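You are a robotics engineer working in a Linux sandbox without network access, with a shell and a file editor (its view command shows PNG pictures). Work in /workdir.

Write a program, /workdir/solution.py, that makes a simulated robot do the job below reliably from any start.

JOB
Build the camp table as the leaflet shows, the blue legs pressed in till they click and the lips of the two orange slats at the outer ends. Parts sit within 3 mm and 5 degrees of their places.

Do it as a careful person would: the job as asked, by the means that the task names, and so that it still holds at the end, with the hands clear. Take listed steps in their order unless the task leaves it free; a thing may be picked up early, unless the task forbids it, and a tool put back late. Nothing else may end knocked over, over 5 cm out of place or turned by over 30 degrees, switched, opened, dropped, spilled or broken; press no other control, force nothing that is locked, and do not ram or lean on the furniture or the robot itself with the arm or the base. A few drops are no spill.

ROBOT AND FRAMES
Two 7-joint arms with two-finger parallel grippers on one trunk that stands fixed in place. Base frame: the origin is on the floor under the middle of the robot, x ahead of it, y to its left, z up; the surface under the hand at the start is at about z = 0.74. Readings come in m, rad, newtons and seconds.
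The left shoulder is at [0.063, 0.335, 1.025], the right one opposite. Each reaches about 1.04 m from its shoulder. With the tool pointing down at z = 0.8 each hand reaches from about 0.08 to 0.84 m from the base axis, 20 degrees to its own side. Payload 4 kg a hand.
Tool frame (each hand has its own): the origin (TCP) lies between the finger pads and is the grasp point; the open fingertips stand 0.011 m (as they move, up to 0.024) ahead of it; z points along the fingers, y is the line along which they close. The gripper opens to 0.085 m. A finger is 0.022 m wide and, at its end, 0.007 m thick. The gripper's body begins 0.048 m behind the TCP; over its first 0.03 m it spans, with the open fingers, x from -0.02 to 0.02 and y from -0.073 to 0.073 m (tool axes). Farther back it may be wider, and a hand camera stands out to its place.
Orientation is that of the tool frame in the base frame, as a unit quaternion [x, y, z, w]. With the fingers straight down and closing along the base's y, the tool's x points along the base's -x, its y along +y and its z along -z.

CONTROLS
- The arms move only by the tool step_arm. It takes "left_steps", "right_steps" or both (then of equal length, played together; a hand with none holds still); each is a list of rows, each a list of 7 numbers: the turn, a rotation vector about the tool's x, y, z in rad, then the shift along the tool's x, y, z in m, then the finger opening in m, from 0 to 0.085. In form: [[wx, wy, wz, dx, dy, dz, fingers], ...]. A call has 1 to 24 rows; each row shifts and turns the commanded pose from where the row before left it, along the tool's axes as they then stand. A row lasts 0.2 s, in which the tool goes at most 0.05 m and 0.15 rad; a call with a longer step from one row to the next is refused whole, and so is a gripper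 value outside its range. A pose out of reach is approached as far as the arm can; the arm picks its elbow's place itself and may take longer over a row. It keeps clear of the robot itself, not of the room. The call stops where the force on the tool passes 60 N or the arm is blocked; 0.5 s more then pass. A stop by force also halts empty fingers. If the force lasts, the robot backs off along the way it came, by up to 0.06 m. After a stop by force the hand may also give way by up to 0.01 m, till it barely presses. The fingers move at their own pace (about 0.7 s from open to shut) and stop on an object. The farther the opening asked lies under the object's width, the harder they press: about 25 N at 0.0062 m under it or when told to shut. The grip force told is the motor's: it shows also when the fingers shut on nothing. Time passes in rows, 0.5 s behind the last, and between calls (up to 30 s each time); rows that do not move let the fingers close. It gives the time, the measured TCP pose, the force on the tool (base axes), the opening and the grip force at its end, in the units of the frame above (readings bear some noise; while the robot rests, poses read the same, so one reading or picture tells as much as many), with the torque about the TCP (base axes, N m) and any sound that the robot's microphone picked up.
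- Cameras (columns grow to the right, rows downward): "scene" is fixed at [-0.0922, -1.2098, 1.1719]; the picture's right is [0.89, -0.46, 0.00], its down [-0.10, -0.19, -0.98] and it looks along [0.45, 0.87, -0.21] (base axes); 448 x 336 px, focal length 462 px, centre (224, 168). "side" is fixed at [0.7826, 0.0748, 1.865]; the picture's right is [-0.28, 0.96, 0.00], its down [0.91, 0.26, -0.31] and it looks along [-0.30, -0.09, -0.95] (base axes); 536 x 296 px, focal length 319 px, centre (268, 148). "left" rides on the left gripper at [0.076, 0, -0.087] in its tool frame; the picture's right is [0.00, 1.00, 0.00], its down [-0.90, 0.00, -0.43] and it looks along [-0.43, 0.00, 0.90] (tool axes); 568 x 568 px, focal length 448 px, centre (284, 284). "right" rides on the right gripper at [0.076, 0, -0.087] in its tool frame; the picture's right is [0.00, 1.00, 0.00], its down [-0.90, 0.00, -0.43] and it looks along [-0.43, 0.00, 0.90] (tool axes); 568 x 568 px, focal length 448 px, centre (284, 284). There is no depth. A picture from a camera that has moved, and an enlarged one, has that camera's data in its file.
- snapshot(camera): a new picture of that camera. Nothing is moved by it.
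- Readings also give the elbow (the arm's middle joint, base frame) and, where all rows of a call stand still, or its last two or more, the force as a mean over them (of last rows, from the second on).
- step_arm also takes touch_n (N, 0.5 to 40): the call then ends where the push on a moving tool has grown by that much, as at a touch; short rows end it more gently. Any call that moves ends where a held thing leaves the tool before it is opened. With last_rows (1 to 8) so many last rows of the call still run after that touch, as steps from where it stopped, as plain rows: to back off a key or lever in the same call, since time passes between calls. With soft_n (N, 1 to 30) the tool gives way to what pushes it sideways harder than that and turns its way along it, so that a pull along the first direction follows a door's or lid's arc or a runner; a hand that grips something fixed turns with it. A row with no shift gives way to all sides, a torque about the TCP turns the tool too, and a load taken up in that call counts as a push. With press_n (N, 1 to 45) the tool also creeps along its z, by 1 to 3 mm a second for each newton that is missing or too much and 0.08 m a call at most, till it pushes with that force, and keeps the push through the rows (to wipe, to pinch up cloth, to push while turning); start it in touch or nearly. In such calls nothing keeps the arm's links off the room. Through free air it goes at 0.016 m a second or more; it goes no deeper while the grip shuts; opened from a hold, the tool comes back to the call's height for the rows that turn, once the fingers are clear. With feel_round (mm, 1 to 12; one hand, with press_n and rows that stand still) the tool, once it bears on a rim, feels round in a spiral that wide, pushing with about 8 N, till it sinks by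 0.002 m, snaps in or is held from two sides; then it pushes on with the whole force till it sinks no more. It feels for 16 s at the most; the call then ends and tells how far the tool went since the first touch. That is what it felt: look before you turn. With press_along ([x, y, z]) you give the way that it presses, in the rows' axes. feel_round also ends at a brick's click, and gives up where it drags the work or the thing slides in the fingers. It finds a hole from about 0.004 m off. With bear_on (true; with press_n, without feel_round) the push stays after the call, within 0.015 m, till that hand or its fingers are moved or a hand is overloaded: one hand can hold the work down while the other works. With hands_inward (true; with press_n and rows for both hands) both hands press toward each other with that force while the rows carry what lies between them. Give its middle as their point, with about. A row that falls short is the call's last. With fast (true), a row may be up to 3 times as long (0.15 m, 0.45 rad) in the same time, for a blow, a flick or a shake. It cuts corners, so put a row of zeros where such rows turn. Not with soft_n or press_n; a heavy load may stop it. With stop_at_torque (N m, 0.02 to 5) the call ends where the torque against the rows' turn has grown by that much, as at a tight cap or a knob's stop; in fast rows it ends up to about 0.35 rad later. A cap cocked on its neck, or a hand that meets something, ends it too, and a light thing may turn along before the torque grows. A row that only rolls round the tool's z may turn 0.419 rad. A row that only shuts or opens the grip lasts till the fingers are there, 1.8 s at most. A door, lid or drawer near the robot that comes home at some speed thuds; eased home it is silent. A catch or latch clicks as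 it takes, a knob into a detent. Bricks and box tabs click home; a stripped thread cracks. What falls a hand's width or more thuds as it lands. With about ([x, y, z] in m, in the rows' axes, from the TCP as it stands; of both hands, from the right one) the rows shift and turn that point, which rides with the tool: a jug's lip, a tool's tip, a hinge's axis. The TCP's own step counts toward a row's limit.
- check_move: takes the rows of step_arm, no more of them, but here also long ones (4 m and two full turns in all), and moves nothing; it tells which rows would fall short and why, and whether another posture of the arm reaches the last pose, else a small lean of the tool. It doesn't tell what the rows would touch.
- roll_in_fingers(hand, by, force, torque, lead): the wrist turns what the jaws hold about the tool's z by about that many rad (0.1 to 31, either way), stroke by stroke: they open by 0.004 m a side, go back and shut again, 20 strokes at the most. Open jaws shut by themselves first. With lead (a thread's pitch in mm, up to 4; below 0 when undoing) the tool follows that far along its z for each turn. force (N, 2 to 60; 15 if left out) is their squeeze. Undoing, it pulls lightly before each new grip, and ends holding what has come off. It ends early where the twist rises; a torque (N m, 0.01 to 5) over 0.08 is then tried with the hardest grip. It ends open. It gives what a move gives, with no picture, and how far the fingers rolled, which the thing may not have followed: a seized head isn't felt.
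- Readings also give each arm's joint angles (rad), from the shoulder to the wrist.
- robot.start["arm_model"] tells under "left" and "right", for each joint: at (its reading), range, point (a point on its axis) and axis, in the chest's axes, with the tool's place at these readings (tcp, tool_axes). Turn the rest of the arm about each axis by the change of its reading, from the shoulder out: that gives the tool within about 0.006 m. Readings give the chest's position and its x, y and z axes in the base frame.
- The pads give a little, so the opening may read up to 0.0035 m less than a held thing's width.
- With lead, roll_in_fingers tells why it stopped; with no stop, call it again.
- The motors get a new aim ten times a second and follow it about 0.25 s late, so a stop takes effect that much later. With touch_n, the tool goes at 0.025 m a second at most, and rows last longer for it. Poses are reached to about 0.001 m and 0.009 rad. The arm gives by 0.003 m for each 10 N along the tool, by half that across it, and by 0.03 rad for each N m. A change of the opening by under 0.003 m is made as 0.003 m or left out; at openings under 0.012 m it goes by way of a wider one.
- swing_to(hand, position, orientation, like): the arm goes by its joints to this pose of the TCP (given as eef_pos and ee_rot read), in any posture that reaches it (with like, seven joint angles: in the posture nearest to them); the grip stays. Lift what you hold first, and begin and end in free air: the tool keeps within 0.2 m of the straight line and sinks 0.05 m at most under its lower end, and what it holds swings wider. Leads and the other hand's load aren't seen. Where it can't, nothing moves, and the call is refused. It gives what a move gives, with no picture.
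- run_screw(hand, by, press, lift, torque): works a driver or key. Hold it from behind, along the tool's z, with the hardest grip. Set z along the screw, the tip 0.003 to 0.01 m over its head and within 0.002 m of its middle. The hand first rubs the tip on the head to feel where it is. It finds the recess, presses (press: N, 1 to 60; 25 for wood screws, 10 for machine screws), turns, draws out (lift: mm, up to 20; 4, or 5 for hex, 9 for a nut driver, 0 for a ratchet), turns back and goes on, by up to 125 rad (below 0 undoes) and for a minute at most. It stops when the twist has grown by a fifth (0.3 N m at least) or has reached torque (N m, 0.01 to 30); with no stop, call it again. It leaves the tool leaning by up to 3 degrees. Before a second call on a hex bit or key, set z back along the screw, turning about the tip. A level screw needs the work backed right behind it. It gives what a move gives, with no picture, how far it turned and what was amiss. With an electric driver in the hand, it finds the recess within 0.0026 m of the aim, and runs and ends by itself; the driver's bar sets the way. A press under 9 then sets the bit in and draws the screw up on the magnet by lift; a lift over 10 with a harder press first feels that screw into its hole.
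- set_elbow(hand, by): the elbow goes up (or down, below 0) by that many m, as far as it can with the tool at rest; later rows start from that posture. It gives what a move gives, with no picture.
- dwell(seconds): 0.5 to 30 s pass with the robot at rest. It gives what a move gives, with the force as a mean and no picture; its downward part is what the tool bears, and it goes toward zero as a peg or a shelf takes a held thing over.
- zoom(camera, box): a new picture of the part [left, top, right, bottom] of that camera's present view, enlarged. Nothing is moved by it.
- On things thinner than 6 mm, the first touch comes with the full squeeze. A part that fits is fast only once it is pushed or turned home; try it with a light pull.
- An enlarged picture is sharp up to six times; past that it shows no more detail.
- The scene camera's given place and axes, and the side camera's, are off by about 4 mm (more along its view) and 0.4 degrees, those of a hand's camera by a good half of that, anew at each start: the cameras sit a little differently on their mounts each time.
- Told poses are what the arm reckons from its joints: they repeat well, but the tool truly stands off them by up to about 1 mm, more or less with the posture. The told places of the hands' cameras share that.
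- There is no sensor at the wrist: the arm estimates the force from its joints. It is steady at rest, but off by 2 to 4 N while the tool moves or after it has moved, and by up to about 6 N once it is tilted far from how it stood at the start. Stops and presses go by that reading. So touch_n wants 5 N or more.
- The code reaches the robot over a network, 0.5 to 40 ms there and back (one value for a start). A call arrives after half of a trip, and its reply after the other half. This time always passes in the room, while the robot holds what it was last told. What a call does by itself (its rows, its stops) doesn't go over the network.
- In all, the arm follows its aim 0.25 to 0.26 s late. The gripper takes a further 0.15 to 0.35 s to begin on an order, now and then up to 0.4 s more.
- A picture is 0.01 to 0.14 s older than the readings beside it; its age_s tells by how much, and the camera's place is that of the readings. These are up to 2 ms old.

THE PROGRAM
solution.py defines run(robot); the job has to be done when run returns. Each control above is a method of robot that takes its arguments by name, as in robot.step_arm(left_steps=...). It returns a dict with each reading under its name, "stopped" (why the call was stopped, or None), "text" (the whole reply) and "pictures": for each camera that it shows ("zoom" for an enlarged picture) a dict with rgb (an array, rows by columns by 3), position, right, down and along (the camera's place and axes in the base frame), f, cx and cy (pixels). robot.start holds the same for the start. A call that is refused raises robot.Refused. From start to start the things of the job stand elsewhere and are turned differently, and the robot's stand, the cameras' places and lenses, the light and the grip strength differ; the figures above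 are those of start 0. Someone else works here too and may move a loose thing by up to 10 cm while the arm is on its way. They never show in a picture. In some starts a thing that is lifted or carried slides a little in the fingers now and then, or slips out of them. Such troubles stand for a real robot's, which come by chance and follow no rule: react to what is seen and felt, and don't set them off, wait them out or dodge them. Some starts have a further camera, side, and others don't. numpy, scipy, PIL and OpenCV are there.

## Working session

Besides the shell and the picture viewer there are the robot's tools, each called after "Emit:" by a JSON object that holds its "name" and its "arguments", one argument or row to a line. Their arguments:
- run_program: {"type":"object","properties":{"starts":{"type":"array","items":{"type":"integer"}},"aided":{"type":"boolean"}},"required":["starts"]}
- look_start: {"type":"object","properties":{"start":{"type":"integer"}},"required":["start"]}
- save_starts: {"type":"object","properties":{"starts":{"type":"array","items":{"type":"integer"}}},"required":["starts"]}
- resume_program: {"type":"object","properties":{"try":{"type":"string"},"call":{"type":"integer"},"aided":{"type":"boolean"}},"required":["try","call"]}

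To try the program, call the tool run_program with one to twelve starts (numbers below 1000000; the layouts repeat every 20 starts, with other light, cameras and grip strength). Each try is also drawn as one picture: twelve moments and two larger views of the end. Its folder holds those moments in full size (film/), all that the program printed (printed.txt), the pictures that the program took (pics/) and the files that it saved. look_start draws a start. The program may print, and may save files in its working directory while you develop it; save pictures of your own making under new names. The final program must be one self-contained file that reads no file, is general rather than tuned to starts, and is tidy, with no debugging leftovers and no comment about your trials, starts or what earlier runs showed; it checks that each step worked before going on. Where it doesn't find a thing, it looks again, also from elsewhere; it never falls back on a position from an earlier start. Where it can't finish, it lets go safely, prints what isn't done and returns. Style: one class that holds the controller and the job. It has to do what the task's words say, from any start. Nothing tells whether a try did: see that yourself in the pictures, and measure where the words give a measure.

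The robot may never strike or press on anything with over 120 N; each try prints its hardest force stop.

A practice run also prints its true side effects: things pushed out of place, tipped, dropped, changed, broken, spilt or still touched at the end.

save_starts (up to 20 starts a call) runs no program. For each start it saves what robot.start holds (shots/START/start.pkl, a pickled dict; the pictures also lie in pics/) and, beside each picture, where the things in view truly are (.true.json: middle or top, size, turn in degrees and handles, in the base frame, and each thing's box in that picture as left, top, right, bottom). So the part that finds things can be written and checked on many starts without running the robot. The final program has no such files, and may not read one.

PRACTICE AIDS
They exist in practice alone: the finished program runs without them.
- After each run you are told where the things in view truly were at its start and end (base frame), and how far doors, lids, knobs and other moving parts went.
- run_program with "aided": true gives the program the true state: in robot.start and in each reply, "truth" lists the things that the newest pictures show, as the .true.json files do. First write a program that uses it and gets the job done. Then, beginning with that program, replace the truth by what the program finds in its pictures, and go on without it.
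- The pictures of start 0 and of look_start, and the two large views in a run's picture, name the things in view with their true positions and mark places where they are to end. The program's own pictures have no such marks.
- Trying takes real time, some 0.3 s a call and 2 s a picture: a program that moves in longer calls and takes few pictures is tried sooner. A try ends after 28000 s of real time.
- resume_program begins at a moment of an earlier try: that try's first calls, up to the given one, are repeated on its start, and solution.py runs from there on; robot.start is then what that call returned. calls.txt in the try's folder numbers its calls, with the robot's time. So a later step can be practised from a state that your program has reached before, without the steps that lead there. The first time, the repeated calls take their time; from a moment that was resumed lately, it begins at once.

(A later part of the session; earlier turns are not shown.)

```bash
cd /workdir && cat src/d2_looking.py src/d3_finding.py
```

```text
    # ------------------------------------------------------------ looking

    def snapshot(self, hand):
        self.settle()
        return self.robot.snapshot(camera=hand)["pictures"][hand]

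    def view_from(self, hand, picture):
        tool = camera_pose(picture) @ inverse(self.told_mount[hand])
        view = make_view(picture, tool @ self.mount[hand], [body(fingers_shape(self.width_mm(hand)), tool)])
        view.tool = tool
        return view

    def look(self, hand):
        """A view from the hand; it also tells anew how the hand holds its part."""
        view = self.view_from(hand, self.snapshot(hand))
        part = self.held[hand]
        if part:
            part.pose = view.tool @ part.grip
            contact = view.tool @ shift(z=0 if part.kind == "leg" else 0.016)
            if not self.locate([part], [view], (2, 0.4, 1.5, 0.5, 2, 0.5), (8, 0.6, 5, 1, 10, 1), frame=contact):
                raise Setback(f"the {part.kind} is not seen in the {hand} hand")
            part.grip = inverse(view.tool) @ part.pose
            view.cover.append(body(part.shape, part.pose))
        return view

    def calibrate(self, hand, pictures, tools):
        """Finds how the camera truly sits on the hand, from the finger pads in its pictures."""
        mounts = [inverse(tool) @ camera_pose(picture) for tool, picture in zip(tools, pictures)]
        told = shift(*np.mean([m[:3, 3] for m in mounts], axis=0))
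        told[:3, :3] = Rotation.from_matrix([m[:3, :3] for m in mounts]).mean().as_matrix()
        result = fit([body(pads_shape(self.reading[hand + "_opening"] / MM), np.eye(4))],
                     [make_view(picture, told, []) for picture in pictures],
                     (1.6, 1.6, 2.6, 0.25, 0.25, 0.25), told)
        self.told_mount[hand] = told
        self.mount[hand] = inverse(result.motion) @ told if result.share > 0.35 else told

    def look_down(self, hand, spots, height):
        """Views straight down from over the spots, with the hand empty."""
        self.make_way_for(hand)
        self.opening[hand] = 0.085
        pictures, tools = [], []
        for x, y in spots:
            for lift in (0, 0.05, 0.1):
                pose = within_reach(self.shoulder[hand], pointing_down((max(x, 0.36), y, height + lift), 0, 25 * DEG))
                if clearance(apply(pose, self.hand_points(hand)), self.obstacles(hand)) > 0.03:
                    break
            self.travel(hand, pose)
            pictures.append(self.snapshot(hand))
            tools.append(self.tool(hand))
        if hand not in self.mount:
            self.calibrate(hand, pictures, tools)
        return [self.view_from(hand, picture) for picture in pictures]

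    def survey(self, lookouts):
        """Views of the whole table, each hand on its own side."""
        return (self.look_down("right", [spot for spot in lookouts if spot[1] < 0], 1.10)
                + self.look_down("left", [spot for spot in lookouts if spot[1] >= 0], 1.10))

    def look_round(self, pose):
        """Closer views of one place, from four sides."""
        x, y = pose[:2, 3]
        hand = self.busy if abs(y) < 0.12 else HANDS[int(y < 0)]
        corners = ((-0.11, -0.08), (0.03, -0.08), (0.03, 0.08), (-0.11, 0.08))
        return self.look_down(hand, [(x + dx, y + dy) for dx, dy in corners], self.table + 0.27)

    def measure(self, things, views, *spreads, frame=None):
        """Fits the things as one rigid group; a later, wider spread has to do clearly better."""
        others = [t for t in self.parts + self.fixtures if not among(t, [*things, *self.held.values()])]
        best = None
        for spread in spreads:
            result = fit(things, views, spread, level(things[0].pose) if frame is None else frame, others)
            result.poses = [result.motion @ thing.pose for thing in things]
            result.good = result.count >= 25 and result.share > 0.3
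            result.evidence = result.count * (result.share - 0.25)
            if not best or result.evidence > 1.05 * max(best.evidence, 0) + 6:
                best = result
        return best

    def locate(self, things, views, *spreads, frame=None):
        """Corrects the things' poses from the views; tells if they were seen."""
        result = self.measure(things, views, *spreads, frame=frame)
        if result.good:
            for thing, pose in zip(things, result.poses):
                thing.pose = pose
        return result.good

    def measure_loose(self, part, views, *doubts):
        """Fits a part that stands or lies by itself, and may be off by so many mm."""
        if stands(part):
            return self.measure([part], views, *[(mm, mm, 1.5, 0.8, 0.8, 0) for mm in doubts], frame=part.pose)
        axis = part.pose[:3, 2 if part.kind == "leg" else 0]
        middle = apply(part.pose, np.array([0, 0, 0.04 * (part.kind == "leg")]))
        flat = np.abs(part.pose[2, :3]).max() > np.cos(2 * DEG) and middle[2] < self.mat.pose[2, 3] + 0.022
        spreads = []
        for mm in doubts:
            rise, roll, pitch = (0.4 * mm, 0.5, 0.5) if flat else (mm, 3 + mm, 1 + 0.5 * mm)
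            spreads.append((mm, mm, rise, roll * (part.kind != "leg"), pitch, 0.5 * mm))
        return self.measure([part], views, *spreads, frame=spanning(middle - axis, middle + axis))

    def turn_right_side_up(self, skid, views):
        """Tells a flat skid's top from its bottom by the mouths of its sockets."""
        over = turn("x", np.pi)
        upright = skid.pose if skid.pose[2, 2] > 0 else skid.pose @ over
        if upright[2, 2] > 0.7:
            others = [part for part in self.parts if part is not skid]
            result = fit([body(MOUTHS, upright)], views, (0.7, 0.7, 0.7, 0, 0, 0.2), upright, others)
            if result.count >= 20:
                skid.pose = upright if result.share > 0.22 else upright @ over

    # ------------------------------------------------------------ finding things

    def forget(self, part):
        self.parts = [p for p in self.parts if p is not part]

    def built(self):
        return [part for part in self.slots.values() if part]

    def loose(self, *kinds):
        taken = self.built() + list(self.held.values())
        return [part for part in self.parts if part.kind in kinds and not among(part, taken)]

    def missing(self, *kinds):
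        return sum(self.KIT[kind] for kind in kinds) - sum(part.kind in kinds for part in self.parts)

    def find_mat(self, views):
        top = self.table + MAT_THICKNESS
        chart = make_chart(views, self.AREA, top)
        mask = cv2.morphologyEx((chart.layers["mat"] > 0.5).astype(np.uint8), cv2.MORPH_OPEN, np.ones((3, 3)))
        labels, count = ndimage.label(cv2.morphologyEx(mask, cv2.MORPH_CLOSE, np.ones((7, 7))))
        if not count:
            raise Setback("the mat is not seen")
        rows, columns = np.nonzero(labels == 1 + np.argmax(np.bincount(labels.ravel())[1:]))
        centre, size, angle = cv2.minAreaRect(np.c_[columns, rows].astype(np.float32))
        if size[0] > size[1]:
            size, angle = size[::-1], angle + 90
        pose = shift(*(chart.origin + CELL * np.array(centre)), top) @ turn("z", wrap(angle * DEG, np.pi))
        half = (np.array(size) + 1) * CELL / 2 / MM
        self.mat = body(make_shape([block(*half, (-MAT_THICKNESS / MM, 0))], spacing=1), pose)
        self.mat.pose = fit([self.mat], views, (2, 2, 0, 0, 0, 0.3), pose).motion @ pose

    def find_leaflet(self, views):
        chart = make_chart(views, self.AREA, self.table + 0.01)
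        options = []
        for x, y, yaw in match(chart, "leaflet", 5, np.arange(-60, 61, 3) * DEG):
            pose = shift(x, y, self.table) @ turn("z", yaw)
            result = fit([body(LEAFLET, pose)], views, (12, 15, 0, 0, 0, 2), pose)
            if result.share > 0.35 and result.count > 50:
                options.append((result.count * (result.share - 0.25), result.motion @ pose))
        return body(LEAFLET, max(options, key=first)[1]) if options else None

    def relief(self, things):
        """A height map of the table, the mat and the things."""
        size = [int((high - low) / CELL) for low, high in (self.AREA[2:], self.AREA[:2])]
        heights = np.full(size, self.table, np.float32)
        solids = [apply(thing.pose, corners) for thing in [self.mat, *things] for corners in thing.shape.solids]
        for corners in sorted(solids, key=lambda c: c[:, 2].max()):
            cells = np.round((corners[:, :2] - self.AREA[::2]) / CELL).astype(np.int32)
            cv2.fillConvexPoly(heights, cv2.convexHull(cells), float(corners[:, 2].max()))
        return heights

    def read_map(self, chart, points):
        cells = np.round((points[..., :2] - self.AREA[::2]) / CELL).astype(int)
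        return chart[np.clip(cells[..., 1], 0, len(chart) - 1), np.clip(cells[..., 0], 0, chart.shape[1] - 1)]

    def resting(self, kind, frame, way, relief):
        """The pose in which a part, lying that way in the level frame, comes to rest."""
        rolls = [0, -8, 8, -14, 14, -22, 22, -32, 32] if kind in SLATS and self.site is not None else [0]
        pitches = np.r_[-15:16] if self.site is None else np.r_[-40:-15:3, -15:16, 16:41:3]
        tilts = np.array(list(itertools.product(pitches, rolls)))
        poses = np.tile(np.eye(4), (len(tilts), 1, 1))
        poses[:, :3, :3] = Rotation.from_euler("YX", tilts * DEG).as_matrix()
        poses = frame @ poses @ way
        points = SHAPES[kind].skin @ poses[:, :3, :3].transpose(0, 2, 1) + poses[:, None, :3, 3]
        rises = (self.read_map(relief, points) - points[..., 2]).max(axis=1)
        best = np.argmin(rises + 1e-5 * np.abs(tilts).sum(axis=1))
        return moved(poses[best], rises[best] * UP)

    def candidates(self, kind, views, raised):
        """For each place where a part of that kind may be: the poses it may have there."""
        top, count = self.mat.pose[2, 3], self.missing(*SLATS if kind in SLATS else [kind]) + 3
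        corners = apply(self.mat.pose, self.mat.shape.corners)
        low, high = corners.min(axis=0), corners.max(axis=0)
        area = (low[0] - 0.03, high[0] + 0.22, low[1] - 0.12, high[1] + 0.12)
        blockers = self.parts + [f for f in self.fixtures if f.shape is LEAFLET]
        places = []
        if not raised:
            places += [[moved(self.goal(key), lift * UP) for lift in (0, 0.008)]
                       for key in self.ready_slots() if key[0] == kind != "spine"]
        if kind == "leg" and not raised:
            places += [[shift(x, y, top + foot) for foot in (CUP_HEIGHT, 0)]
                       for x, y in match_standing(views, area, top + CUP_HEIGHT, blockers, count + 4)]
        below = [part for part in self.parts if skin_of(part)[:, 2].max() < top + 2 * raised + 0.005]
        relief = self.relief(below + [f for f in self.fixtures if f.shape is not LEAFLET])
        if kind in SLATS and self.site is None:
            relief += RACK_HEIGHT
        ways = ways_to_lie(kind)
        if self.site is None and kind in SLATS:
            ways = [way for way in ways if way[2, 2] > 0.7]
        chart = make_chart(views, area, top + (0.01 if kind == "leg" else 0.019) + raised, blockers)
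        for x, y, yaw in match(chart, kind, count):
            places.append([self.resting(kind, shift(x, y, top) @ turn("z", yaw), way, relief) for way in ways])
        return places

    def weigh(self, part, views):
        """Fits a supposed part and tells how much speaks for it; nothing where it is not there."""
        if paint_share(part, views, self.parts) < 0.25:
            return 0.0
        result = self.measure_loose(part, views, 5)
        part.pose = result.poses[0]
        paint = paint_share(part, views, self.parts)
        if result.count < 200 or result.share < 0.36 or paint < 0.45:
            return 0.0
        if any(share_within(skin_of(part), decoy) > 0.8 for decoy in self.decoys if decoy.kind == part.kind):
            return 0.0
        if part.kind in SLATS:
            paint = 0.2 + paint_share(part, views, self.parts, part.kind)
        return result.evidence * paint * (1 if part.pose[2, 2] > 0.7 else 0.8)

    def search(self, kind, views, raised):
        """The likeliest part of that kind at each place where one may be, with its weight."""
        found = []
        for poses in self.candidates(kind, views, raised):
            parts = [new_part(kind, pose) for pose in poses]
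            found.append(max(((self.weigh(part, views), part) for part in parts), key=first))
        return found

    def find_parts(self, views):
        """Adds the parts that the views show and the model lacks."""
        heights = (0.0,) if self.site is None else (0.0, 0.016, 0.06, 0.10)
        colours_open = all(map(self.missing, SLATS))
        for kind in filter(self.missing, self.KIT):
            found = [option for raised in heights for option in self.search(kind, views, raised)]
            for weight, part in sorted(found, key=first, reverse=True):
                if weight and self.missing(kind) and all(share_within(skin_of(part), p) < 0.3 for p in self.parts):
                    if kind == "skid":
                        self.turn_right_side_up(part, views)
                    self.parts.append(part)
        if colours_open and not self.missing(*SLATS):
            self.sort_slats(views)

    def sort_slats(self, views):
        """Tells the orange slats from the others by comparing their colours."""
        def orangeness(slat):
            others = [part for part in self.parts if part is not slat]
            return paint_share(slat, views, others, "orange") - paint_share(slat, views, others, "bamboo")

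        slats = sorted(self.loose(*SLATS), key=orangeness, reverse=True)
        for slat, kind in zip(slats, sorted((slat.kind for slat in slats), reverse=True)):
            slat.kind, slat.shape = kind, SHAPES[kind]

    def explore(self):
        """The first look round: the mat, the leaflet, the parts and what they are stored in."""
        self.parts, self.fixtures = [], []
        for hand in HANDS[::-1]:
            self.unwind(hand)
        views, leaflet = [], None
        for lookouts in (self.LOOKOUTS, self.FURTHER_LOOKOUTS):
            views += self.survey(lookouts)
            self.find_mat(views)
            leaflet = leaflet or self.find_leaflet(views)
            self.fixtures = [leaflet] * bool(leaflet)
            self.find_parts(views)
            if leaflet and not self.missing(*self.KIT):
                break
        slats = self.loose(*SLATS)
        if not slats:
            raise Setback("no slat is seen")
        top = np.median([slat.pose[2, 3] for slat in slats]) - 0.006 - RACK_HEIGHT
        self.table, self.mat.pose[2, 3] = top - MAT_THICKNESS, top
        for part in slats + list(filter(stands, self.parts)):
            stored = shift(*part.pose[:2, 3], top) @ turn("z", heading(self.mat.pose))
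            self.fixtures.append(body(CUP if part.kind == "leg" else RACK, stored))
        self.choose_site()

    def check_built(self, views):
        """Counts a built part as loose again where it has clearly left its place."""
        for key, part in reversed(self.slots.items()):
            if part and not any(self.slots[other] and key in parents(other) for other in self.slots):
                result = self.measure([part], views, (2, 2, 1.5, 0.5, 0.5, 1), (3, 3, 6, 2, 3, 2))
                elsewhere = result.good and not self.sits(new_part(part.kind, result.poses[0]), key, 1.6)
                if result.count > 300 and (elsewhere or result.share < 0.2):
                    self.slots[key] = None

    def check_loose(self, views):
        """Measures the loose parts anew and forgets those that are clearly gone; tells if any are."""
        before = len(self.parts)
        for part in self.loose(*self.KIT):
            result = self.measure_loose(part, views, 2.5, 10)
            if result.count > 300:
                part.pose = result.poses[0]
                if not result.good or paint_share(part, views, [p for p in self.parts if p is not part]) < 0.3:
                    self.forget(part)
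        return len(self.parts) < before

    def take_stock(self, views):
        """Brings the whole model in line with the views."""
        with suppress(Setback):
            self.track(views, [SPINE, *SKIDS])
        self.find_parts(views)
        self.check_built(views)
        if self.check_loose(views):
            self.find_parts(views)

    def review(self, thorough):
        """Looks round the place of the trouble, and farther afield while a part is missing."""
        spot = self.aim[self.busy]
        views = self.look_round(spot)
        if self.built() and np.hypot(*(self.slots[SPINE].pose - spot)[:2, 3]) > 0.12:
            views += self.look_round(self.slots[SPINE].pose)
        if not thorough:
            self.take_stock(views)
        for lookouts in (self.LOOKOUTS, self.FURTHER_LOOKOUTS):
            if thorough or self.missing(*self.KIT):
                views += self.survey(lookouts)
                self.take_stock(views)
                thorough = False
        if self.missing(*self.KIT):
            self.decoys = []
            self.find_parts(views)
```

```bash
cd /workdir && cat src/d4_places.py src/d5_handling.py
```

```text
    # ------------------------------------------------------------ places

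    def open_slots(self):
        return [key for key, part in self.slots.items() if not part]

    def ready_slots(self):
        return [key for key in self.open_slots() if all(self.slots[parent] for parent in parents(key))]

    def goal(self, key):
        """Where the part of that slot belongs, going by the parts that carry it."""
        kind, index = key
        carriers = [self.slots[parent].pose for parent in parents(key)]
        if kind == "spine":
            return self.site
        if kind == "skid":
            return carriers[0] @ shift(index * SKID_AT) @ turn("z", -np.pi / 2)
        if kind == "leg":
            return carriers[0] @ shift(index[1] * SOCKET_AT, 0, LEG_FOOT)
        if kind == "rail":
            return spanning(*(apply(leg, RAIL_OVER_FOOT * UP) for leg in carriers))
        pegs = [apply(rail, np.array([index * PEG_PITCH, 0, SLAT_OVER_RAIL])) for rail in carriers]
        return spanning(*pegs[::-1] if index < 0 else pegs)

    def sits(self, part, key, lenience=1.0, proud=0.0):
        """Tells if the part is in that slot, or stands no more than so much proud of it."""
        offset, angle = misfit(part.kind, part.pose, self.goal(key))
        offset[2] -= np.clip(offset[2], 0, proud)
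        slack, most_angle = np.array([2.5, 2.5, 3.5]) * MM * lenience, 3 * DEG * lenience
        if part.kind == "skid":
            slack[1], most_angle = 0.024, 6 * DEG
        elif part.kind == "spine":
            slack[:2], most_angle = 0.012, 6 * DEG
        return (np.abs(offset) < slack).all() and angle < most_angle

    def seat(self, part, key):
        """Enters a part as built, its pose named the same way round as its goal."""
        goal = self.goal(key)
        twist = wrap(heading(part.pose) - heading(goal), np.pi) * (part.kind != "leg")
        part.pose = shift(*part.pose[:2, 3], goal[2, 3]) @ turn("z", heading(goal) + twist)
        self.slots[key] = part

    def skid_with_legs(self, side):
        return [key for key in (("skid", side), ("leg", (side, 1)), ("leg", (side, -1))) if self.slots[key]]

    def track(self, views, keys):
        """Measures anew all that is built, and then the parts of those slots, which have some play."""
        built = self.built()
        if not built:
            return
        sunk = (self.site - built[0].pose)[2, 3]
        for part in built:
            part.pose = moved(part.pose, sunk * UP)
        rise = 1.2 * (len(built) > 2)
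        if not (self.locate(built, views, (3, 3, rise, 0, 0, 1.2), (12, 8, rise, 0, 0, 3))
                or self.locate(built, views, (30, 30, 0, 0, 0, 8))):
            raise Setback("the frame is no longer where it was")
        for key in filter(self.slots.get, keys):
            group, spreads = [key], [(0.6, 0.6, 0, 0, 0, 0.3)]
            if key[0] in ("skid", "leg"):
                group = self.skid_with_legs(key[1] if key[0] == "skid" else key[1][0])
                spreads = [(1, 2, 0, 0, 0, 1.2), (1, 10, 0, 0, 0, 2)]
            elif key == SPINE:
                spreads = [(1.5, 0.6, 0, 0, 0, 0.3), (12, 1, 0, 0, 0, 1)]
            if key[0] == "rail" or not any(map(self.slots.get, RAILS)):
                self.locate([self.slots[k] for k in group], views, *spreads)

    def room(self, things):
        """A map of the distance to the things and to the mat's edge."""
        return distance_map(np.abs(self.relief(things) - self.mat.pose[2, 3]) < MM)

    def room_at(self, room, points, yaw):
        """Places all over the mat, and the room that the points would have at each."""
        rows, columns = np.nonzero(self.room([]) > 0.01)
        places = np.c_[columns, rows] * CELL + self.AREA[::2]
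        plan = np.unique(np.round(points[:, :2] / 0.004), axis=0) * 0.004 @ turn("z", yaw)[:2, :2].T
        return places, np.min([self.read_map(room, places + point) for point in plan], axis=0)

    def choose_site(self):
        """The spine's place: clear of racks and mat edges, then of loose parts, then handy."""
        yaw = heading(self.mat.pose) + np.pi / 2
        places, hard = self.room_at(self.room(self.fixtures + self.loose(*SLATS, "leg")), SITE.skin, yaw)
        bare = self.relief(self.loose("rail", "skid")) - self.relief([]) < MM
        _, soft = self.room_at(distance_map(bare), SITE.skin, yaw)
        score = 10 * np.minimum(hard, 0.016) + np.minimum(soft, 0.04) - 0.15 * np.abs(places[:, 0] - 0.45)
        best = places[score > score.max() - 1e-4].mean(axis=0)
        self.site = shift(*best, self.mat.pose[2, 3] + 0.012) @ turn("z", yaw)

    def site_body(self):
        return body(SITE, self.slots[SPINE].pose if self.slots[SPINE] else self.site)

    def in_the_way(self, part):
        return clearance(skin_of(part), [self.site_body()]) < 0.004

    def spare_places(self, part, way):
        """Roomy poses on the mat, off the site, for a part that lies that way."""
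        room = self.room([p for p in self.parts if p is not part] + self.fixtures + [self.site_body()])
        points, options = apply(way, part.shape.skin), []
        for yaw in heading(self.mat.pose) + np.arange(0, 360, 30) * DEG:
            places, margin = self.room_at(room, points, yaw)
            score = np.minimum(margin, 0.035) - 0.02 * np.linalg.norm(places - self.site[:2, 3], axis=1)
            for side in (-1, 1):
                best = np.argmax(score + 0.01 * side * np.sign(places[:, 1] - self.site[1, 3]))
                if margin[best] > 0.006:
                    place = shift(*places[best], self.mat.pose[2, 3] - points[:, 2].min())
                    options.append((-score[best], place @ turn("z", yaw) @ way))
        return [pose for _, pose in sorted(options, key=first)]

    # ------------------------------------------------------------ planning grasps

    def crowding(self, part, tool, opening):
        """A cost for the lack of room round the hand at a pose and just behind it."""
        points = hand_shape(round(opening / MM)).skin
        points = apply(tool, np.vstack([points, points - (0, 0, 0.02)]))
        floor = min(points[:, 2].min() - self.table, clearance(points, [self.mat]))
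        room = clearance(points, [t for t in self.parts + self.fixtures if t is not part], 0.008)
        return np.inf if min(floor, room) < 0.0004 else 4 * float(ramp(room, 0.007, 0.0))

    def suits(self, part, way):
        """A cost for taking the part with that grasp, apart from the arm's strain."""
        itself = [body(part.shape, np.eye(4))]
        for tool, opening, need in ((way.tool, way.width + 0.003, 0.0003), (way.approach, way.opening, 0.0015)):
            if clearance(apply(tool, hand_shape(round(opening / MM)).skin), itself) < need:
                return np.inf
        return self.crowding(part, part.pose @ way.approach, way.opening)

    def strain_at(self, hand, tool):
        """The strain at a pose from which the hand has to rise."""
        if tool[2, 2] > -0.5:
            return np.inf
        return max(strain(self.shoulder[hand], pose) for pose in (tool, moved(tool, 0.03 * UP)))

    def picks(self, part, cramped=False):
        """The hands and grasps that reach a loose part, the handiest first."""
        options = [(way.cost + self.strain_at(hand, part.pose @ way.approach), hand, way)
                   for hand in HANDS for way in grasps_of(part, cramped)]
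        return sorted((option for option in options if option[0] < np.inf), key=first)

    def plan(self, part, goals, cramped=False):
        """The best hand and grasp to bring a loose part to one of the goals; None if there is none."""
        ends = [goal @ same for goal in goals for same in alike(part.kind)]
        best = SimpleNamespace(cost=np.inf)
        for cost, hand, way in self.picks(part, cramped):
            if cost >= best.cost:
                break
            cost += self.suits(part, way)
            places = [(self.strain_at(hand, end @ way.tool), end) for end in ends if cost < best.cost]
            for more, end in sorted(places, key=first):
                if cost + more < best.cost:
                    more += self.crowding(part, end @ way.tool, way.width + 0.006)
                if cost + more < best.cost:
                    best = SimpleNamespace(cost=cost + more, hand=hand, way=way, part=part)
        return best if best.cost < np.inf else None

    def plan_any(self, parts, goals):
        """The best plan for any of the parts, with a cramped grasp only where no other will do."""
        for cramped in (False, True):
            plans = list(filter(None, (self.plan(part, goals, cramped) for part in parts)))
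            if plans:
                return min(plans, key=lambda plan: plan.cost)
        return None

    def best_turn(self, hand, goal):
        """Of the alike turns at the goal, the handiest for the held part; None if there is none."""
        part, options = self.held[hand], []
        for same in alike(part.kind):
            tool = goal @ same @ inverse(part.grip)
            cost = self.strain_at(hand, tool)
            if cost < np.inf:
                cost += min(9, self.crowding(part, tool, part.width + 0.006))
            options.append((cost, same))
        cost, same = min(options, key=first)
        return same if cost < np.inf else None

    def plan_handover(self, part, giver, way):
        """A meeting pose and a grasp by which the other hand gets the part a quarter turn further."""
        def strain_there(hand, tool):
            from_own_side = tool[1, 2] * self.shoulder[hand][1] < 0
            return self.strain_at(hand, tool) if from_own_side else np.inf

        taker, options = HANDS[giver == "left"], []
        for flip, quarters in itertools.product((np.eye(4), HALF_TURN), range(4)):
            meeting = shift(0.46, 0, self.table + 0.23) @ flip @ turn("x", (45 + 90 * quarters) * DEG)
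            cost = strain_there(giver, meeting @ way.tool)
            for other in grasps_from(part.kind, 1 - side_toward(-way.tool[:3, 2]) % 2) if cost < np.inf else ():
                if other.opening > other.width + 0.015:
                    options.append((cost + other.cost + strain_there(taker, meeting @ other.tool), other, meeting))
        giving = body(hand_shape(round(way.opening / MM)), way.tool)
        for cost, other, meeting in sorted(options, key=first):
            points = apply(other.tool, hand_shape(round(other.opening / MM)).skin)
            if (cost < np.inf and clearance(points, [giving]) > 0.018
                    and clearance(points, [body(part.shape, np.eye(4))]) > 0.004):
                return SimpleNamespace(cost=cost, giver=giver, taker=taker, way=other, meeting=meeting)
        return None

    def plan_turning(self, part):
        """The best pick-up of a part that lies wrong side up, such that it can be handed over."""
        for cramped in (False, True):
            best = SimpleNamespace(cost=np.inf)
            for cost, hand, way in self.picks(part, cramped):
                if cost >= best.cost:
                    break
                cost += self.suits(part, way)
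                handover = self.plan_handover(part, hand, way) if cost < best.cost else None
                if handover and cost + handover.cost < best.cost:
                    best = SimpleNamespace(cost=cost + handover.cost, hand=hand, way=way, part=part)
            if best.cost < np.inf:
                return best
        return None

    # ------------------------------------------------------------ handling

    def loaded_hand(self):
        return next((hand for hand in HANDS if self.held[hand]), None)

    def lose(self, part, why):
        """Gives up on a part's supposed place, so that it is searched for."""
        if not among(part, self.held.values()):
            self.forget(part)
        raise Setback(why)

    def take(self, hand, part, way):
        """Looks at the part from two heights and closes the fingers on it, if the grasp still suits."""
        self.opening[hand] = way.opening
        views, planned = [], part.pose
        for back, doubts in zip((0.14, 0.075) if stands(part) else (0.11, 0.04), ((3, 9), (1.2, 4))):
            pose = within_reach(self.shoulder[hand], part.pose @ way.approach @ shift(z=-back))
            (self.glide if views else self.travel)(hand, pose)
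            views.append(self.look(hand))
            result = self.measure_loose(part, views[-1:], *doubts)
            if not result.good:
                self.decoys.append(new_part(part.kind, part.pose))
                self.lose(part, f"the {part.kind} is no longer where it was")
            part.pose = result.poses[0]
        both = self.measure_loose(part, views, 1.2)
        if both.share > 0.7 * result.share:
            part.pose = both.poses[0]
        if not self.loaded_hand():
            shifted = np.linalg.norm(skin_of(part) - apply(planned, part.shape.skin), axis=1).max() > 0.004
            if self.lies_otherwise(part, views) or (shifted and self.suits(part, way) == np.inf):
                self.back_off(hand, 0.03)
                return False
        tool = part.pose @ way.approach
        self.glide(hand, tool @ shift(z=0.008 - back), 0.02)
        self.move(hand, tool, 0.01, touch_n=10)
        if distance(self.tool(hand), tool) > 0.003:
            self.back_off(hand, 0.02, 0.01)
            raise Setback(f"the {hand} hand met something on its way to the {part.kind}")
        self.set_fingers(hand, 0)
        if abs(self.reading[hand + "_opening"] - way.width) > 0.003:
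            self.set_fingers(hand, way.opening)
            self.lose(part, f"the {hand} hand missed the {part.kind}")
        part.grip, part.width, part.origin, part.pressed = inverse(way.tool), way.width, part.pose, False
        self.held[hand] = part
        return True

    def lies_otherwise(self, part, views):
        """Tells if the part is turned another way than thought, and corrects its pose then."""
        pose, results = part.pose, []
        for rival in [np.eye(4), *RIVALS[part.kind]] if part.kind in RIVALS else ():
            part.pose = pose @ rival
            results.append(self.measure_loose(part, views, 3))
        better = [r for r in results if r.good and r.evidence > 1.1 * results[0].evidence]
        part.pose = max(better, key=lambda r: r.evidence).poses[0] if better else pose
        if part.kind == "skid":
            self.turn_right_side_up(part, views)
        if misfit(part.kind, part.pose, pose)[1] < 0.5:
            part.pose = pose
        return part.pose is not pose

    def pick_up(self, plan):
        self.make_way_for(plan.hand)
        if self.take(plan.hand, plan.part, plan.way):
            self.glide(plan.hand, moved(self.aim[plan.hand], 0.03 * UP), 0.015)

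    def let_go(self, hand, spare=0.010):
        """Opens the fingers a little and draws them off the part."""
        part, self.held[hand] = self.held[hand], None
        self.set_fingers(hand, max(part.width, self.reading[hand + "_opening"]) + spare)
        self.back_off(hand, 0.075 if stands(part) else 0.04, 0.025)

    def set_down(self, hand, pose):
        """Lays the held part down at that pose."""
        part = self.held[hand]
        self.travel(hand, moved(pose, 0.03 * UP) @ inverse(part.grip))
        if not self.succeeds(lambda: self.look(hand)) and not self.held[hand]:
            raise Setback(f"the {part.kind} was not laid down")
        tool = pose @ inverse(part.grip)
        self.glide(hand, moved(tool, 0.02 * UP))
        self.move(hand, tool, 0.01, touch_n=10)
        self.let_go(hand)
        if distance(part.pose, pose) > 0.005:
            raise Setback(f"the {part.kind} met something on its way down")

    def lay_aside(self, hand, then=None):
        """Lays the held part where there is room, if possible so that it can go on to a goal."""
        part = self.held[hand]
        if stands(new_part(part.kind, part.origin)):
            return self.set_down(hand, part.origin)
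        ways = ways_to_lie("leg") if part.kind == "leg" else [np.eye(4), *QUARTER_ROLLS]
        way = min(ways, key=lambda w: (w @ inverse(part.grip))[2, 2])
        handy = [pose for pose in self.spare_places(part, way) for tool in [pose @ inverse(part.grip)]
                 if self.strain_at(hand, tool) + self.crowding(part, tool, part.width + 0.01) < np.inf]
        if not handy:
            raise Setback(f"there is no room to lay the {part.kind} down")
        costs = []
        for part.pose in handy if then is not None else ():
            plan = self.plan(part, [then])
            costs.append(plan.cost if plan else np.inf)
        self.check_holds()
        self.set_down(hand, handy[np.argmin(costs or [0])])

    def shift_aside(self, part, then=None):
        """Moves a loose part to a spare place."""
        way = ways_to_lie("leg")[0] if part.kind == "leg" else turn("x", side_toward(part.pose[2]) * np.pi / 2)
        plan = self.plan_any([part], self.spare_places(part, way))
        if not plan:
            raise Setback(f"the {part.kind} can't be taken where it lies")
        self.pick_up(plan)
        if self.held[plan.hand]:
            self.lay_aside(plan.hand, then)

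    def hand_over(self, plan):
        giver, part = plan.giver, self.held[plan.giver]
        for move in (self.travel, self.glide):
            move(giver, plan.meeting @ inverse(part.grip))
            self.look(giver)
        self.take(plan.taker, part, plan.way)
        self.let_go(giver, 0.02)
        self.back_off(giver, 0.08)
        self.park(giver)

    def regrasp(self, hand, goal):
        """Passes on or lays down a part that is held in a way that does not get it to the goal."""
        part = self.held[hand]
        way = grasp(inverse(part.grip), part.width, 0)
        handover = wrong_side(part.kind, -way.tool[:3, 2]) and self.plan_handover(part, hand, way)
        if handover:
            self.hand_over(handover)
        else:
            self.lay_aside(hand, goal)

    def reach_for(self, kind, goal):
        """Picks up the part of that kind that is most in the way, else the handiest."""
        parts = sorted(self.loose(kind), key=lambda part: distance(part.pose, goal))
        if not parts:
            raise Setback(f"no loose {kind} is found")
        parts = list(filter(self.in_the_way, parts)) or parts
        if kind in SLATS:
            parts = [max(parts, key=lambda slat: slat.pose[2, 3] > self.mat.pose[2, 3] + 0.019)]
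        plan = self.plan_any(parts, [goal])
        if not plan and wrong_side(kind, parts[0].pose[2]):
            plan = self.plan_turning(parts[0])
        if plan:
            self.pick_up(plan)
        else:
            self.shift_aside(parts[0], goal)

    def fetch(self, kind, goal):
        """Gets a part of that kind into a hand that can bring it to the goal."""
        for _ in range(10):
            hand = self.loaded_hand()
            if not hand:
                self.reach_for(kind, goal)
            elif self.held[hand].kind != kind:
                self.lay_aside(hand)
            elif (same := self.best_turn(hand, goal)) is None:
                self.regrasp(hand, goal)
            else:
                return hand, same
        raise Setback(f"the {kind} could not be got into a hand")
```

```bash
cd /workdir && cat src/d6_job.py devtail.py mk.sh lg.sh ov.py pic.py
```

```text
    # ------------------------------------------------------------ the job

    def stand_on_mat(self, hand, tool):
        """Lowers the held part onto the mat and lets it settle flat between the fingers."""
        part = self.held[hand]
        self.move(hand, moved(tool, -0.5 * MM * UP), 0.005, touch_n=8)
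        self.set_fingers(hand, part.width + 0.004)
        self.set_fingers(hand, 0)
        self.move(hand, moved(self.aim[hand], -0.7 * MM * UP))
        part.grip = inverse(self.tool(hand)) @ level(part.pose)

    def line_up(self, hand, key, same, offset):
        """Brings the held part to its goal plus the offset, measuring both as it goes."""
        part, sliding = self.held[hand], key[0] == "skid"

        def wanted(lift=0.0):
            return moved(self.goal(key), offset + lift * UP) @ same

        self.travel(hand, within_reach(self.shoulder[hand], wanted(0.025) @ inverse(part.grip)))
        views = [self.look(hand)]
        self.track(views, parents(key))
        self.travel(hand, wanted(0.006) @ inverse(part.grip))
        (self.stand_on_mat if sliding else self.glide)(hand, wanted() @ inverse(part.grip))
        slack = np.array([0.4, 0.4, 1.0] if part.kind == "leg" else [0.8, 0.8, 0.8]) * MM
        for _ in range(4):
            view = self.look(hand)
            self.track(views + [view], parents(key))
            pose, goal = part.pose, wanted()
            if sliding:
                pose, goal[2, 3] = level(pose), pose[2, 3]
            error = (goal - pose)[:3, 3]
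            if misfit(part.kind, pose, goal)[1] > 0.8 * DEG:
                self.move(hand, goal @ inverse(pose) @ (self.aim[hand] if sliding else view.tool), 0.005)
            elif (np.abs(error) > slack).any():
                lead = (self.aim[hand] - view.tool)[:3, 3] * (1, 1, not sliding)
                self.move(hand, moved(self.aim[hand], error + np.clip(lead, -MM, MM) - lead), 0.005)
            else:
                break

    def feed(self, hand, direction, entry, rest):
        """Slides the lined-up part in; if it catches early on, it is wiggled."""
        def lag():
            return (self.aim[hand] - self.tool(hand))[:3, 3] @ direction

        self.move(hand, moved(self.aim[hand], entry * direction), 0.003)
        side = unit(np.cross(direction, (1, 0, 0.01)))
        for radius in (0.0012, 0.0024):
            if lag() > 0.0025:
                circle = [radius * (np.cos(a) * side + np.sin(a) * np.cross(direction, side))
                          for a in np.arange(9) * np.pi / 4]
                self.play({hand: [moved(self.aim[hand], offset) for offset in circle + [np.zeros(3)]]})
        if lag() > 0.0025:
            return False
        self.move(hand, moved(self.aim[hand], rest * direction), 0.004)
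        return lag() < 0.005

    def insert(self, hand, key, same):
        """Lines the held part up and slides it in, trying anew where it catches."""
        kind, part = key[0], self.held[hand]
        way_off, entry, rest = STROKES.get(kind, STROKES["slat"])
        for _ in range(3):
            direction = -key[1] * self.slots[SPINE].pose[:3, 0] if kind == "skid" else -UP
            self.line_up(hand, key, same, -way_off * direction)
            start = self.aim[hand]
            if self.feed(hand, direction, entry, rest):
                if kind in ("skid", "leg"):
                    return
                self.look(hand)
                offset, angle = misfit(kind, part.pose, moved(self.goal(key), (way_off - entry - rest) * UP))
                if angle < 1.6 * DEG and offset[2] < 0.002:
                    return
            self.move(hand, start, 0.006)
        raise Setback(f"the {kind} does not go in")

    def bring(self, key):
        """Fetches a part and fits it; tells the hand, the part, and whether it needs no more pressing."""
        kind = key[0]
        hand, same = self.fetch(kind, moved(self.goal(key), 0.008 * (kind in SLATS) * UP))
        part, home = self.held[hand], kind not in SLATS
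        if kind == "spine":
            self.set_down(hand, self.site @ same)
            return hand, part, home
        self.insert(hand, key, same)
        if kind == "leg":
            home = self.bear_down(hand, 30, until_click=True)
        elif kind == "rail":
            self.bear_down(hand, 10)
        if kind not in SLATS:
            self.relax(hand, self.goal(key)[:3, 1 if kind == "skid" else 2])
        if kind != "skid":
            part.pose = self.goal(key) @ same
        self.let_go(hand)
        return hand, part, home

    def upright_at(self, hand, place):
        """The handiest tool pose at a place, as upright and as little turned as can be, and its cost."""
        return min(((strain(self.shoulder[hand], tool) + abs(more) / 90 + abs(lean) / 10, tool)
                    for more in range(-180, 180, 30) for lean in (0, -12, 12, 24)
                    for tool in [pointing_down(place, heading(self.aim[hand]) + more * DEG, lean * DEG)]),
                   key=first)

    def press_home(self, hand, part):
        """Presses on the part's middle with the shut fingertips; a leg till it clicks."""
        top = 0.006 if part.kind in SLATS else part.shape.corners[:, 2].max()
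        tool = self.upright_at(hand, part.pose[:3, 3] + (top + fingertip(0)) * UP)[1]
        self.opening[hand] = 0.0
        self.travel(hand, moved(tool, 0.015 * UP))
        self.set_fingers(hand, 0.0)
        self.move(hand, tool, 0.005, touch_n=8)
        self.bear_down(hand, 38 if part.kind == "leg" else 10, until_click=part.kind == "leg")
        self.relax(hand, UP)
        self.glide(hand, moved(self.aim[hand], 0.03 * UP))

    def confirm(self, hand, part, key):
        """Looks whether the part that was just let go sits in its place."""
        self.opening[hand] = 0.06
        views = []
        for back in (0.03, 0.08):
            self.travel(hand, within_reach(self.shoulder[hand], self.aim[hand] @ shift(z=-back)))
            views.append(self.look(hand))
        self.track(views, [SPINE, *SKIDS] if key[0] == "skid" else parents(key))
        if not (self.locate([part], views, (1.5, 1.5, 1.5, 1, 1, 1), (4, 4, 6, 3, 3, 2)) and self.sits(part, key)):
            raise Setback(f"the {part.kind} does not sit in its place")
        self.seat(part, key)

    def inspect(self):
        """Measures the frame from four sides with an empty hand."""
        views = self.look_round(self.slots[SPINE].pose)
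        self.track(views, [SPINE, *SKIDS])
        return views

    def skids_out(self):
        """How far the worst socket stands off its place on the spine."""
        sockets = np.outer((-1, 1), (SOCKET_AT, 0, 0))
        return max((np.abs((apply(inverse(self.goal(key)) @ self.slots[key].pose, sockets))[:, 1]).max()
                    for key in filter(self.slots.get, SKIDS)), default=0)

    def square_up(self):
        """Pushes the skids against the spine's shoulders, with a shut hand at each end."""
        spine = self.slots[SPINE].pose
        centred = spine @ shift((inverse(spine) @ self.site)[0, 3])
        starts = {}
        for hand, side in zip(HANDS, (1, -1)):
            skid = self.slots["skid", side]
            end = (inverse(centred) @ (skid.pose if skid else spine @ shift(side * SKID_AT)))[0, 3]
            starts[hand] = end + side * 0.032

        def behind_hub(along, lift=0.0):
            place = apply(centred, np.array([along, 0, fingertip(0) - 0.007 + lift]))
            return pointing_down(place, heading(centred) - np.pi / 2)

        for hand in sorted(HANDS, key=lambda h: h != self.busy):
            self.opening[hand] = 0.0
            self.travel(hand, behind_hub(starts[hand], 0.03))
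            self.set_fingers(hand, 0.0)
            self.move(hand, behind_hub(starts[hand]), 0.01, touch_n=10)
            if distance(self.tool(hand), behind_hub(starts[hand])) > 0.004:
                raise Setback("there is no room behind a skid")
        ends = {hand: np.sign(start) * 0.1255 for hand, start in starts.items()}
        self.play({hand: [behind_hub(x) for x in np.linspace(starts[hand], ends[hand], 12)] for hand in HANDS})
        self.play({hand: [behind_hub(ends[hand] * more) for more in (1.03, 1.06, 1.09)] for hand in HANDS})
        self.slots[SPINE].pose = centred
        for key in self.skid_with_legs(1) + self.skid_with_legs(-1):
            self.slots[key].pose = self.goal(key)
        for hand in HANDS:
            self.glide(hand, behind_hub(ends[hand] * 1.09, 0.13))
        self.inspect()

    def prepare(self, kind):
        """Clears the site, and squares the frame up as far as the next part needs it."""
        if kind == "spine":
            self.choose_site()
        for part in filter(self.in_the_way, self.loose(*self.KIT)):
            if part.kind != kind:
                self.shift_aside(part)
        if kind == "rail":
            self.inspect()
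        play = {"skid": 0.010, "leg": 0.003, "rail": 0.0015}.get(kind, np.inf)
        if not any(map(self.slots.get, RAILS)) and self.skids_out() > play:
            self.square_up()

    def fill(self, key):
        """One step of the leaflet: fetches a part, fits it, and checks it."""
        if not self.loaded_hand():
            self.prepare(key[0])
        hand, part, home = self.bring(key)
        if not home:
            self.press_home(hand, part)
        self.confirm(hand, part, key)

    def finish_started(self):
        """Presses home and checks any loose part that is already in its place."""
        for key in self.ready_slots():
            for part in self.loose(key[0]):
                firm = part.kind == "leg" and self.sits(part, key, 1.6)
                if not self.slots[key] and self.sits(part, key, 2, 0.018) and (firm or not part.pressed):
                    hand = min(HANDS, key=lambda h: self.upright_at(h, part.pose[:3, 3] + 0.05 * UP)[0])
                    part.pressed = True
                    self.make_way_for(hand)
                    self.press_home(hand, part)
                    self.confirm(hand, part, key)

    def work(self, setbacks):
        """Builds on from whatever state the scene is in, and checks the result."""
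        if setbacks:
            self.withdraw()
        if self.site is None:
            self.explore()
        elif setbacks > 1 or not self.loaded_hand():
            self.empty_hands()
            self.review(thorough=setbacks > 2)
            self.finish_started()
        while self.open_slots():
            self.fill(self.open_slots()[0])
        self.check_built(self.inspect())
        if self.open_slots():
            raise Setback("the finished table is not as it should be")

    def empty_hands(self):
        while hand := self.loaded_hand():
            self.lay_aside(hand)

    def give_up(self):
        """Leaves nothing in the hands: what has no better place is lowered till it rests."""
        self.succeeds(self.withdraw)
        self.succeeds(self.empty_hands)
        while hand := self.loaded_hand():
            below = moved(self.aim[hand], (self.table - self.aim[hand][2, 3]) * UP)
            self.succeeds(lambda: self.move(hand, below, 0.02, touch_n=8))
            if self.held[hand]:
                self.succeeds(lambda: self.let_go(hand))

    def succeeds(self, action):
        try:
            action()
            return True
        except (Setback, self.robot.Refused) as trouble:
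            print("setback:", trouble)
            return False

    def build(self):
        setbacks, fewest_open = 0, len(self.slots)
        while not (done := self.succeeds(lambda: self.work(setbacks))) and setbacks < self.PATIENCE:
            setbacks = 1 if len(self.open_slots()) < fewest_open else setbacks + 1
            fewest_open = min(fewest_open, len(self.open_slots()))
        if not done:
            self.give_up()
        for hand in HANDS:
            self.succeeds(lambda: self.park(hand))
        left = ", ".join(dict.fromkeys(kind for kind, _ in self.open_slots()))
        print("the table is built" if done else f"not done: {left or 'the last check'}")


def run(robot):
    TableBuilder(robot).build()


# ---- dev only
import pickle, time, traceback
np.set_printoptions(suppress=True, linewidth=250, precision=1)
DEV = SimpleNamespace(n=0, depth=0, file=None, rec=[], t0=time.time(), b=None, quiet=0)
def log(*a):
    print('%4d %s' % (DEV.n, ' ' * DEV.depth), *a, file=DEV.file, flush=True)
def ps(p):
    r = Rotation.from_matrix(p[:3, :3]).as_euler('xyz', degrees=True)
    return '[%.1f %.1f %.1f|%.1f %.1f %.1f]' % (*p[:3, 3] * 1000, *r)
def brief(x):
    if isinstance(x, np.ndarray): return ps(x) if x.shape == (4, 4) else str(x * 1000)
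    if isinstance(x, SimpleNamespace):
        if hasattr(x, 'kind'): return x.kind + ps(x.pose)
        if hasattr(x, 'way'): return 'plan(%s %.1f %s)' % (getattr(x, 'hand', 'over'), x.cost, brief(x.way))
        if hasattr(x, 'opening'): return 'way' + ps(x.tool) + '%.0f' % (x.opening * 1000)
        return '.'
    if isinstance(x, (list, tuple)):
        return '%d items' % len(x) if isinstance(x, list) else '(' + ','.join(map(brief, x)) + ')'
    return '%.4g' % x if isinstance(x, float) else str(x)
class Rec:
    def __init__(s, r):
        s.r = r; s.start = r.start; s.Refused = r.Refused
        DEV.rec.append(('start', {}, {k: v for k, v in r.start.items() if k != 'pictures'}))
    def __getattr__(s, name):
        def f(**k):
            try: r = getattr(s.r, name)(**k)
            except s.Refused as e:
                DEV.rec.append((name, k, str(e))); log('REFUSED', name, e); raise
            DEV.n += 1
            DEV.rec.append((name, k, {a: v for a, v in r.items() if a != 'pictures'}))
            if name == 'set_elbow': log('elbow', k['hand'], np.array(r[k['hand'] + '_elbow']) * 1000)
            if 'out of reach' in r.get('text', ''): log('SHORT', r['text'].split('arm can:')[1].split('\n')[0][:100])
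            if name != 'snapshot':
                for h in HANDS:
                    if h + '_steps' in k or k.get('hand') == h:
                        p = shift(*r[h + '_eef_pos']); p[:3, :3] = Rotation.from_quat(r[h + '_ee_rot']).as_matrix()
                        log('>', h[0], len(k.get(h + '_steps', [])), ps(p), 'F', np.array(r[h + '_contact_force']), 'w %.1f' % (r[h + '_opening'] * 1000), 'q7 %.2f' % r[h + '_joint angles'][6], (r['stopped'] or '')[8:70], r.get('heard') or '')
            else: log('> pic', k['camera'])
            return r
        return f
def traced(name):
    m = getattr(TableBuilder, name)
    def f(self, *a, **k):
        log(name, *map(brief, a), '' if name != 'fill' else 't=%.0f clock=%.0f' % (time.time() - DEV.t0, self.reading['clock'])); DEV.depth += 1
        try: r = m(self, *a, **k)
        except Setback as e:
            log('SETBACK', e) if not hasattr(e, 'told') else None; e.told = 1; raise
        finally: DEV.depth -= 1
        if r is not None and not isinstance(r, list): log(name, '=', brief(r))
        if name in ('explore', 'review'):
            log('   ', ' '.join(brief(p) for p in self.loose(*self.KIT)), 'missing', [k for k in self.KIT if self.missing(k)])
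            log('    mat', ps(self.mat.pose), [ps(f.pose) for f in self.fixtures if f.shape is LEAFLET])
        return r
    setattr(TableBuilder, name, f)
for _n in 'explore review fill take set_down lay_aside shift_aside hand_over insert line_up feed bear_down press_home confirm square_up let_go withdraw inspect take_stock find_parts check_built check_loose finish_started regrasp'.split():
    if hasattr(TableBuilder, _n): traced(_n)
_measure = TableBuilder.measure
def measure_(self, things, views, *a, **k):
    r = _measure(self, things, views, *a, **k)
    d = (r.poses[0] - things[0].pose)[:3, 3] * 1000
    log('fit' if not DEV.quiet else 'sfit', things[0].kind + ('+%d' % (len(things) - 1) if len(things) > 1 else ''), 'v%d' % len(views), ps(r.poses[0]), 'd', d, '%.1f' % np.degrees(angle_between(r.poses[0], things[0].pose)), 'n%d s%.2f' % (r.count, r.share), '' if r.good else 'BAD')
    if hasattr(DEV, 'hook'): DEV.hook(self, things, views, r)
    return r
TableBuilder.measure = measure_
_weigh = TableBuilder.weigh
def weigh_(self, *a):
    DEV.quiet = 1; w = _weigh(self, *a); DEV.quiet = 0
    if w: log('weight %.0f' % w, brief(a[0]))
    return w
TableBuilder.weigh = weigh_
def run(robot, name='log.txt'):
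    DEV.file = open(name, 'w')
    try:
        DEV.b = TableBuilder(Rec(robot)); DEV.b.build()
    except Exception:
        log(traceback.format_exc().replace('\n', '\n%d ' % DEV.n)); print(traceback.format_exc()[-600:])
    finally:
        log('END t=%.0f' % (time.time() - DEV.t0))
        if name == 'log.txt': pickle.dump(DEV.rec, open('rec.pkl', 'wb'))
#!/bin/bash
cd /workdir; cat src/*.py devtail.py > solution.py; [ -n "$1" ] && echo "$1" >> solution.py; python -c "import solution"
#!/bin/bash
# lg.sh RUN from to [grep -v pattern]
d=$(ls -d /workdir/runs/*$1* | tail -1); awk -v a=$2 -v b=$3 '$1+0>=a && $1+0<=b' $d/log.txt | grep -v '> pic' | grep -vE "${4:-zzzz}" | sed -E 's/ +/ /g; s/\[ /[/g; s/-0\.0([] |])/0\1/g; s/\.0([] |])/\1/g' | cut -c1-170
"""ov.py RUN call call ...: overlays of the last fits made at these calls"""
import sys
from replay import *
calls=[int(a) for a in sys.argv[2:]]; S={}
def hook(b,things,views,r):
    if DEV.n in calls:
        S.setdefault(DEV.n,(views[-1],{}))[1].update({id(t):(body(t.shape,p),r.good) for t,p in zip(things,r.poses)})
b=replay(sys.argv[1],max(calls),hook); ims=[]
for n,(v,D) in S.items():
    im=None; bs=[x for x,_ in D.values()]; cover=v.cover; v.cover=cover[:1]
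    for x,g in D.values(): im=draw(v,[x],[o for o in bs if o is not x],scale=1.35,im=im,col=(255,0,0) if g else (255,0,255))
    cv2.putText(im,str(n),(5,20),0,.7,(255,255,0),2); ims.append(im)
save(ims,cols=2)
"""pic.py RUN size cols call...: raw pictures of these snapshot calls"""
import sys,glob
from mont import mont
d=sorted(glob.glob('/workdir/runs/*%s*'%sys.argv[1]))[-1]
files=sorted([f for f in glob.glob(d+'/pics/*.png') if '/000_' not in f],key=lambda f:int(f.split('/')[-1].split('_')[0]))
calls=[int(l.split()[0]) for l in open(d+'/calls.txt') if 'snapshot' in l]
M=dict(zip(calls,files))
if __name__=='__main__':
    mont([M[int(c)] for c in sys.argv[4:]],'/workdir/tmp/a.png',int(sys.argv[3]),int(sys.argv[2]))
    print([M[int(c)] for c in sys.argv[4:]])
```

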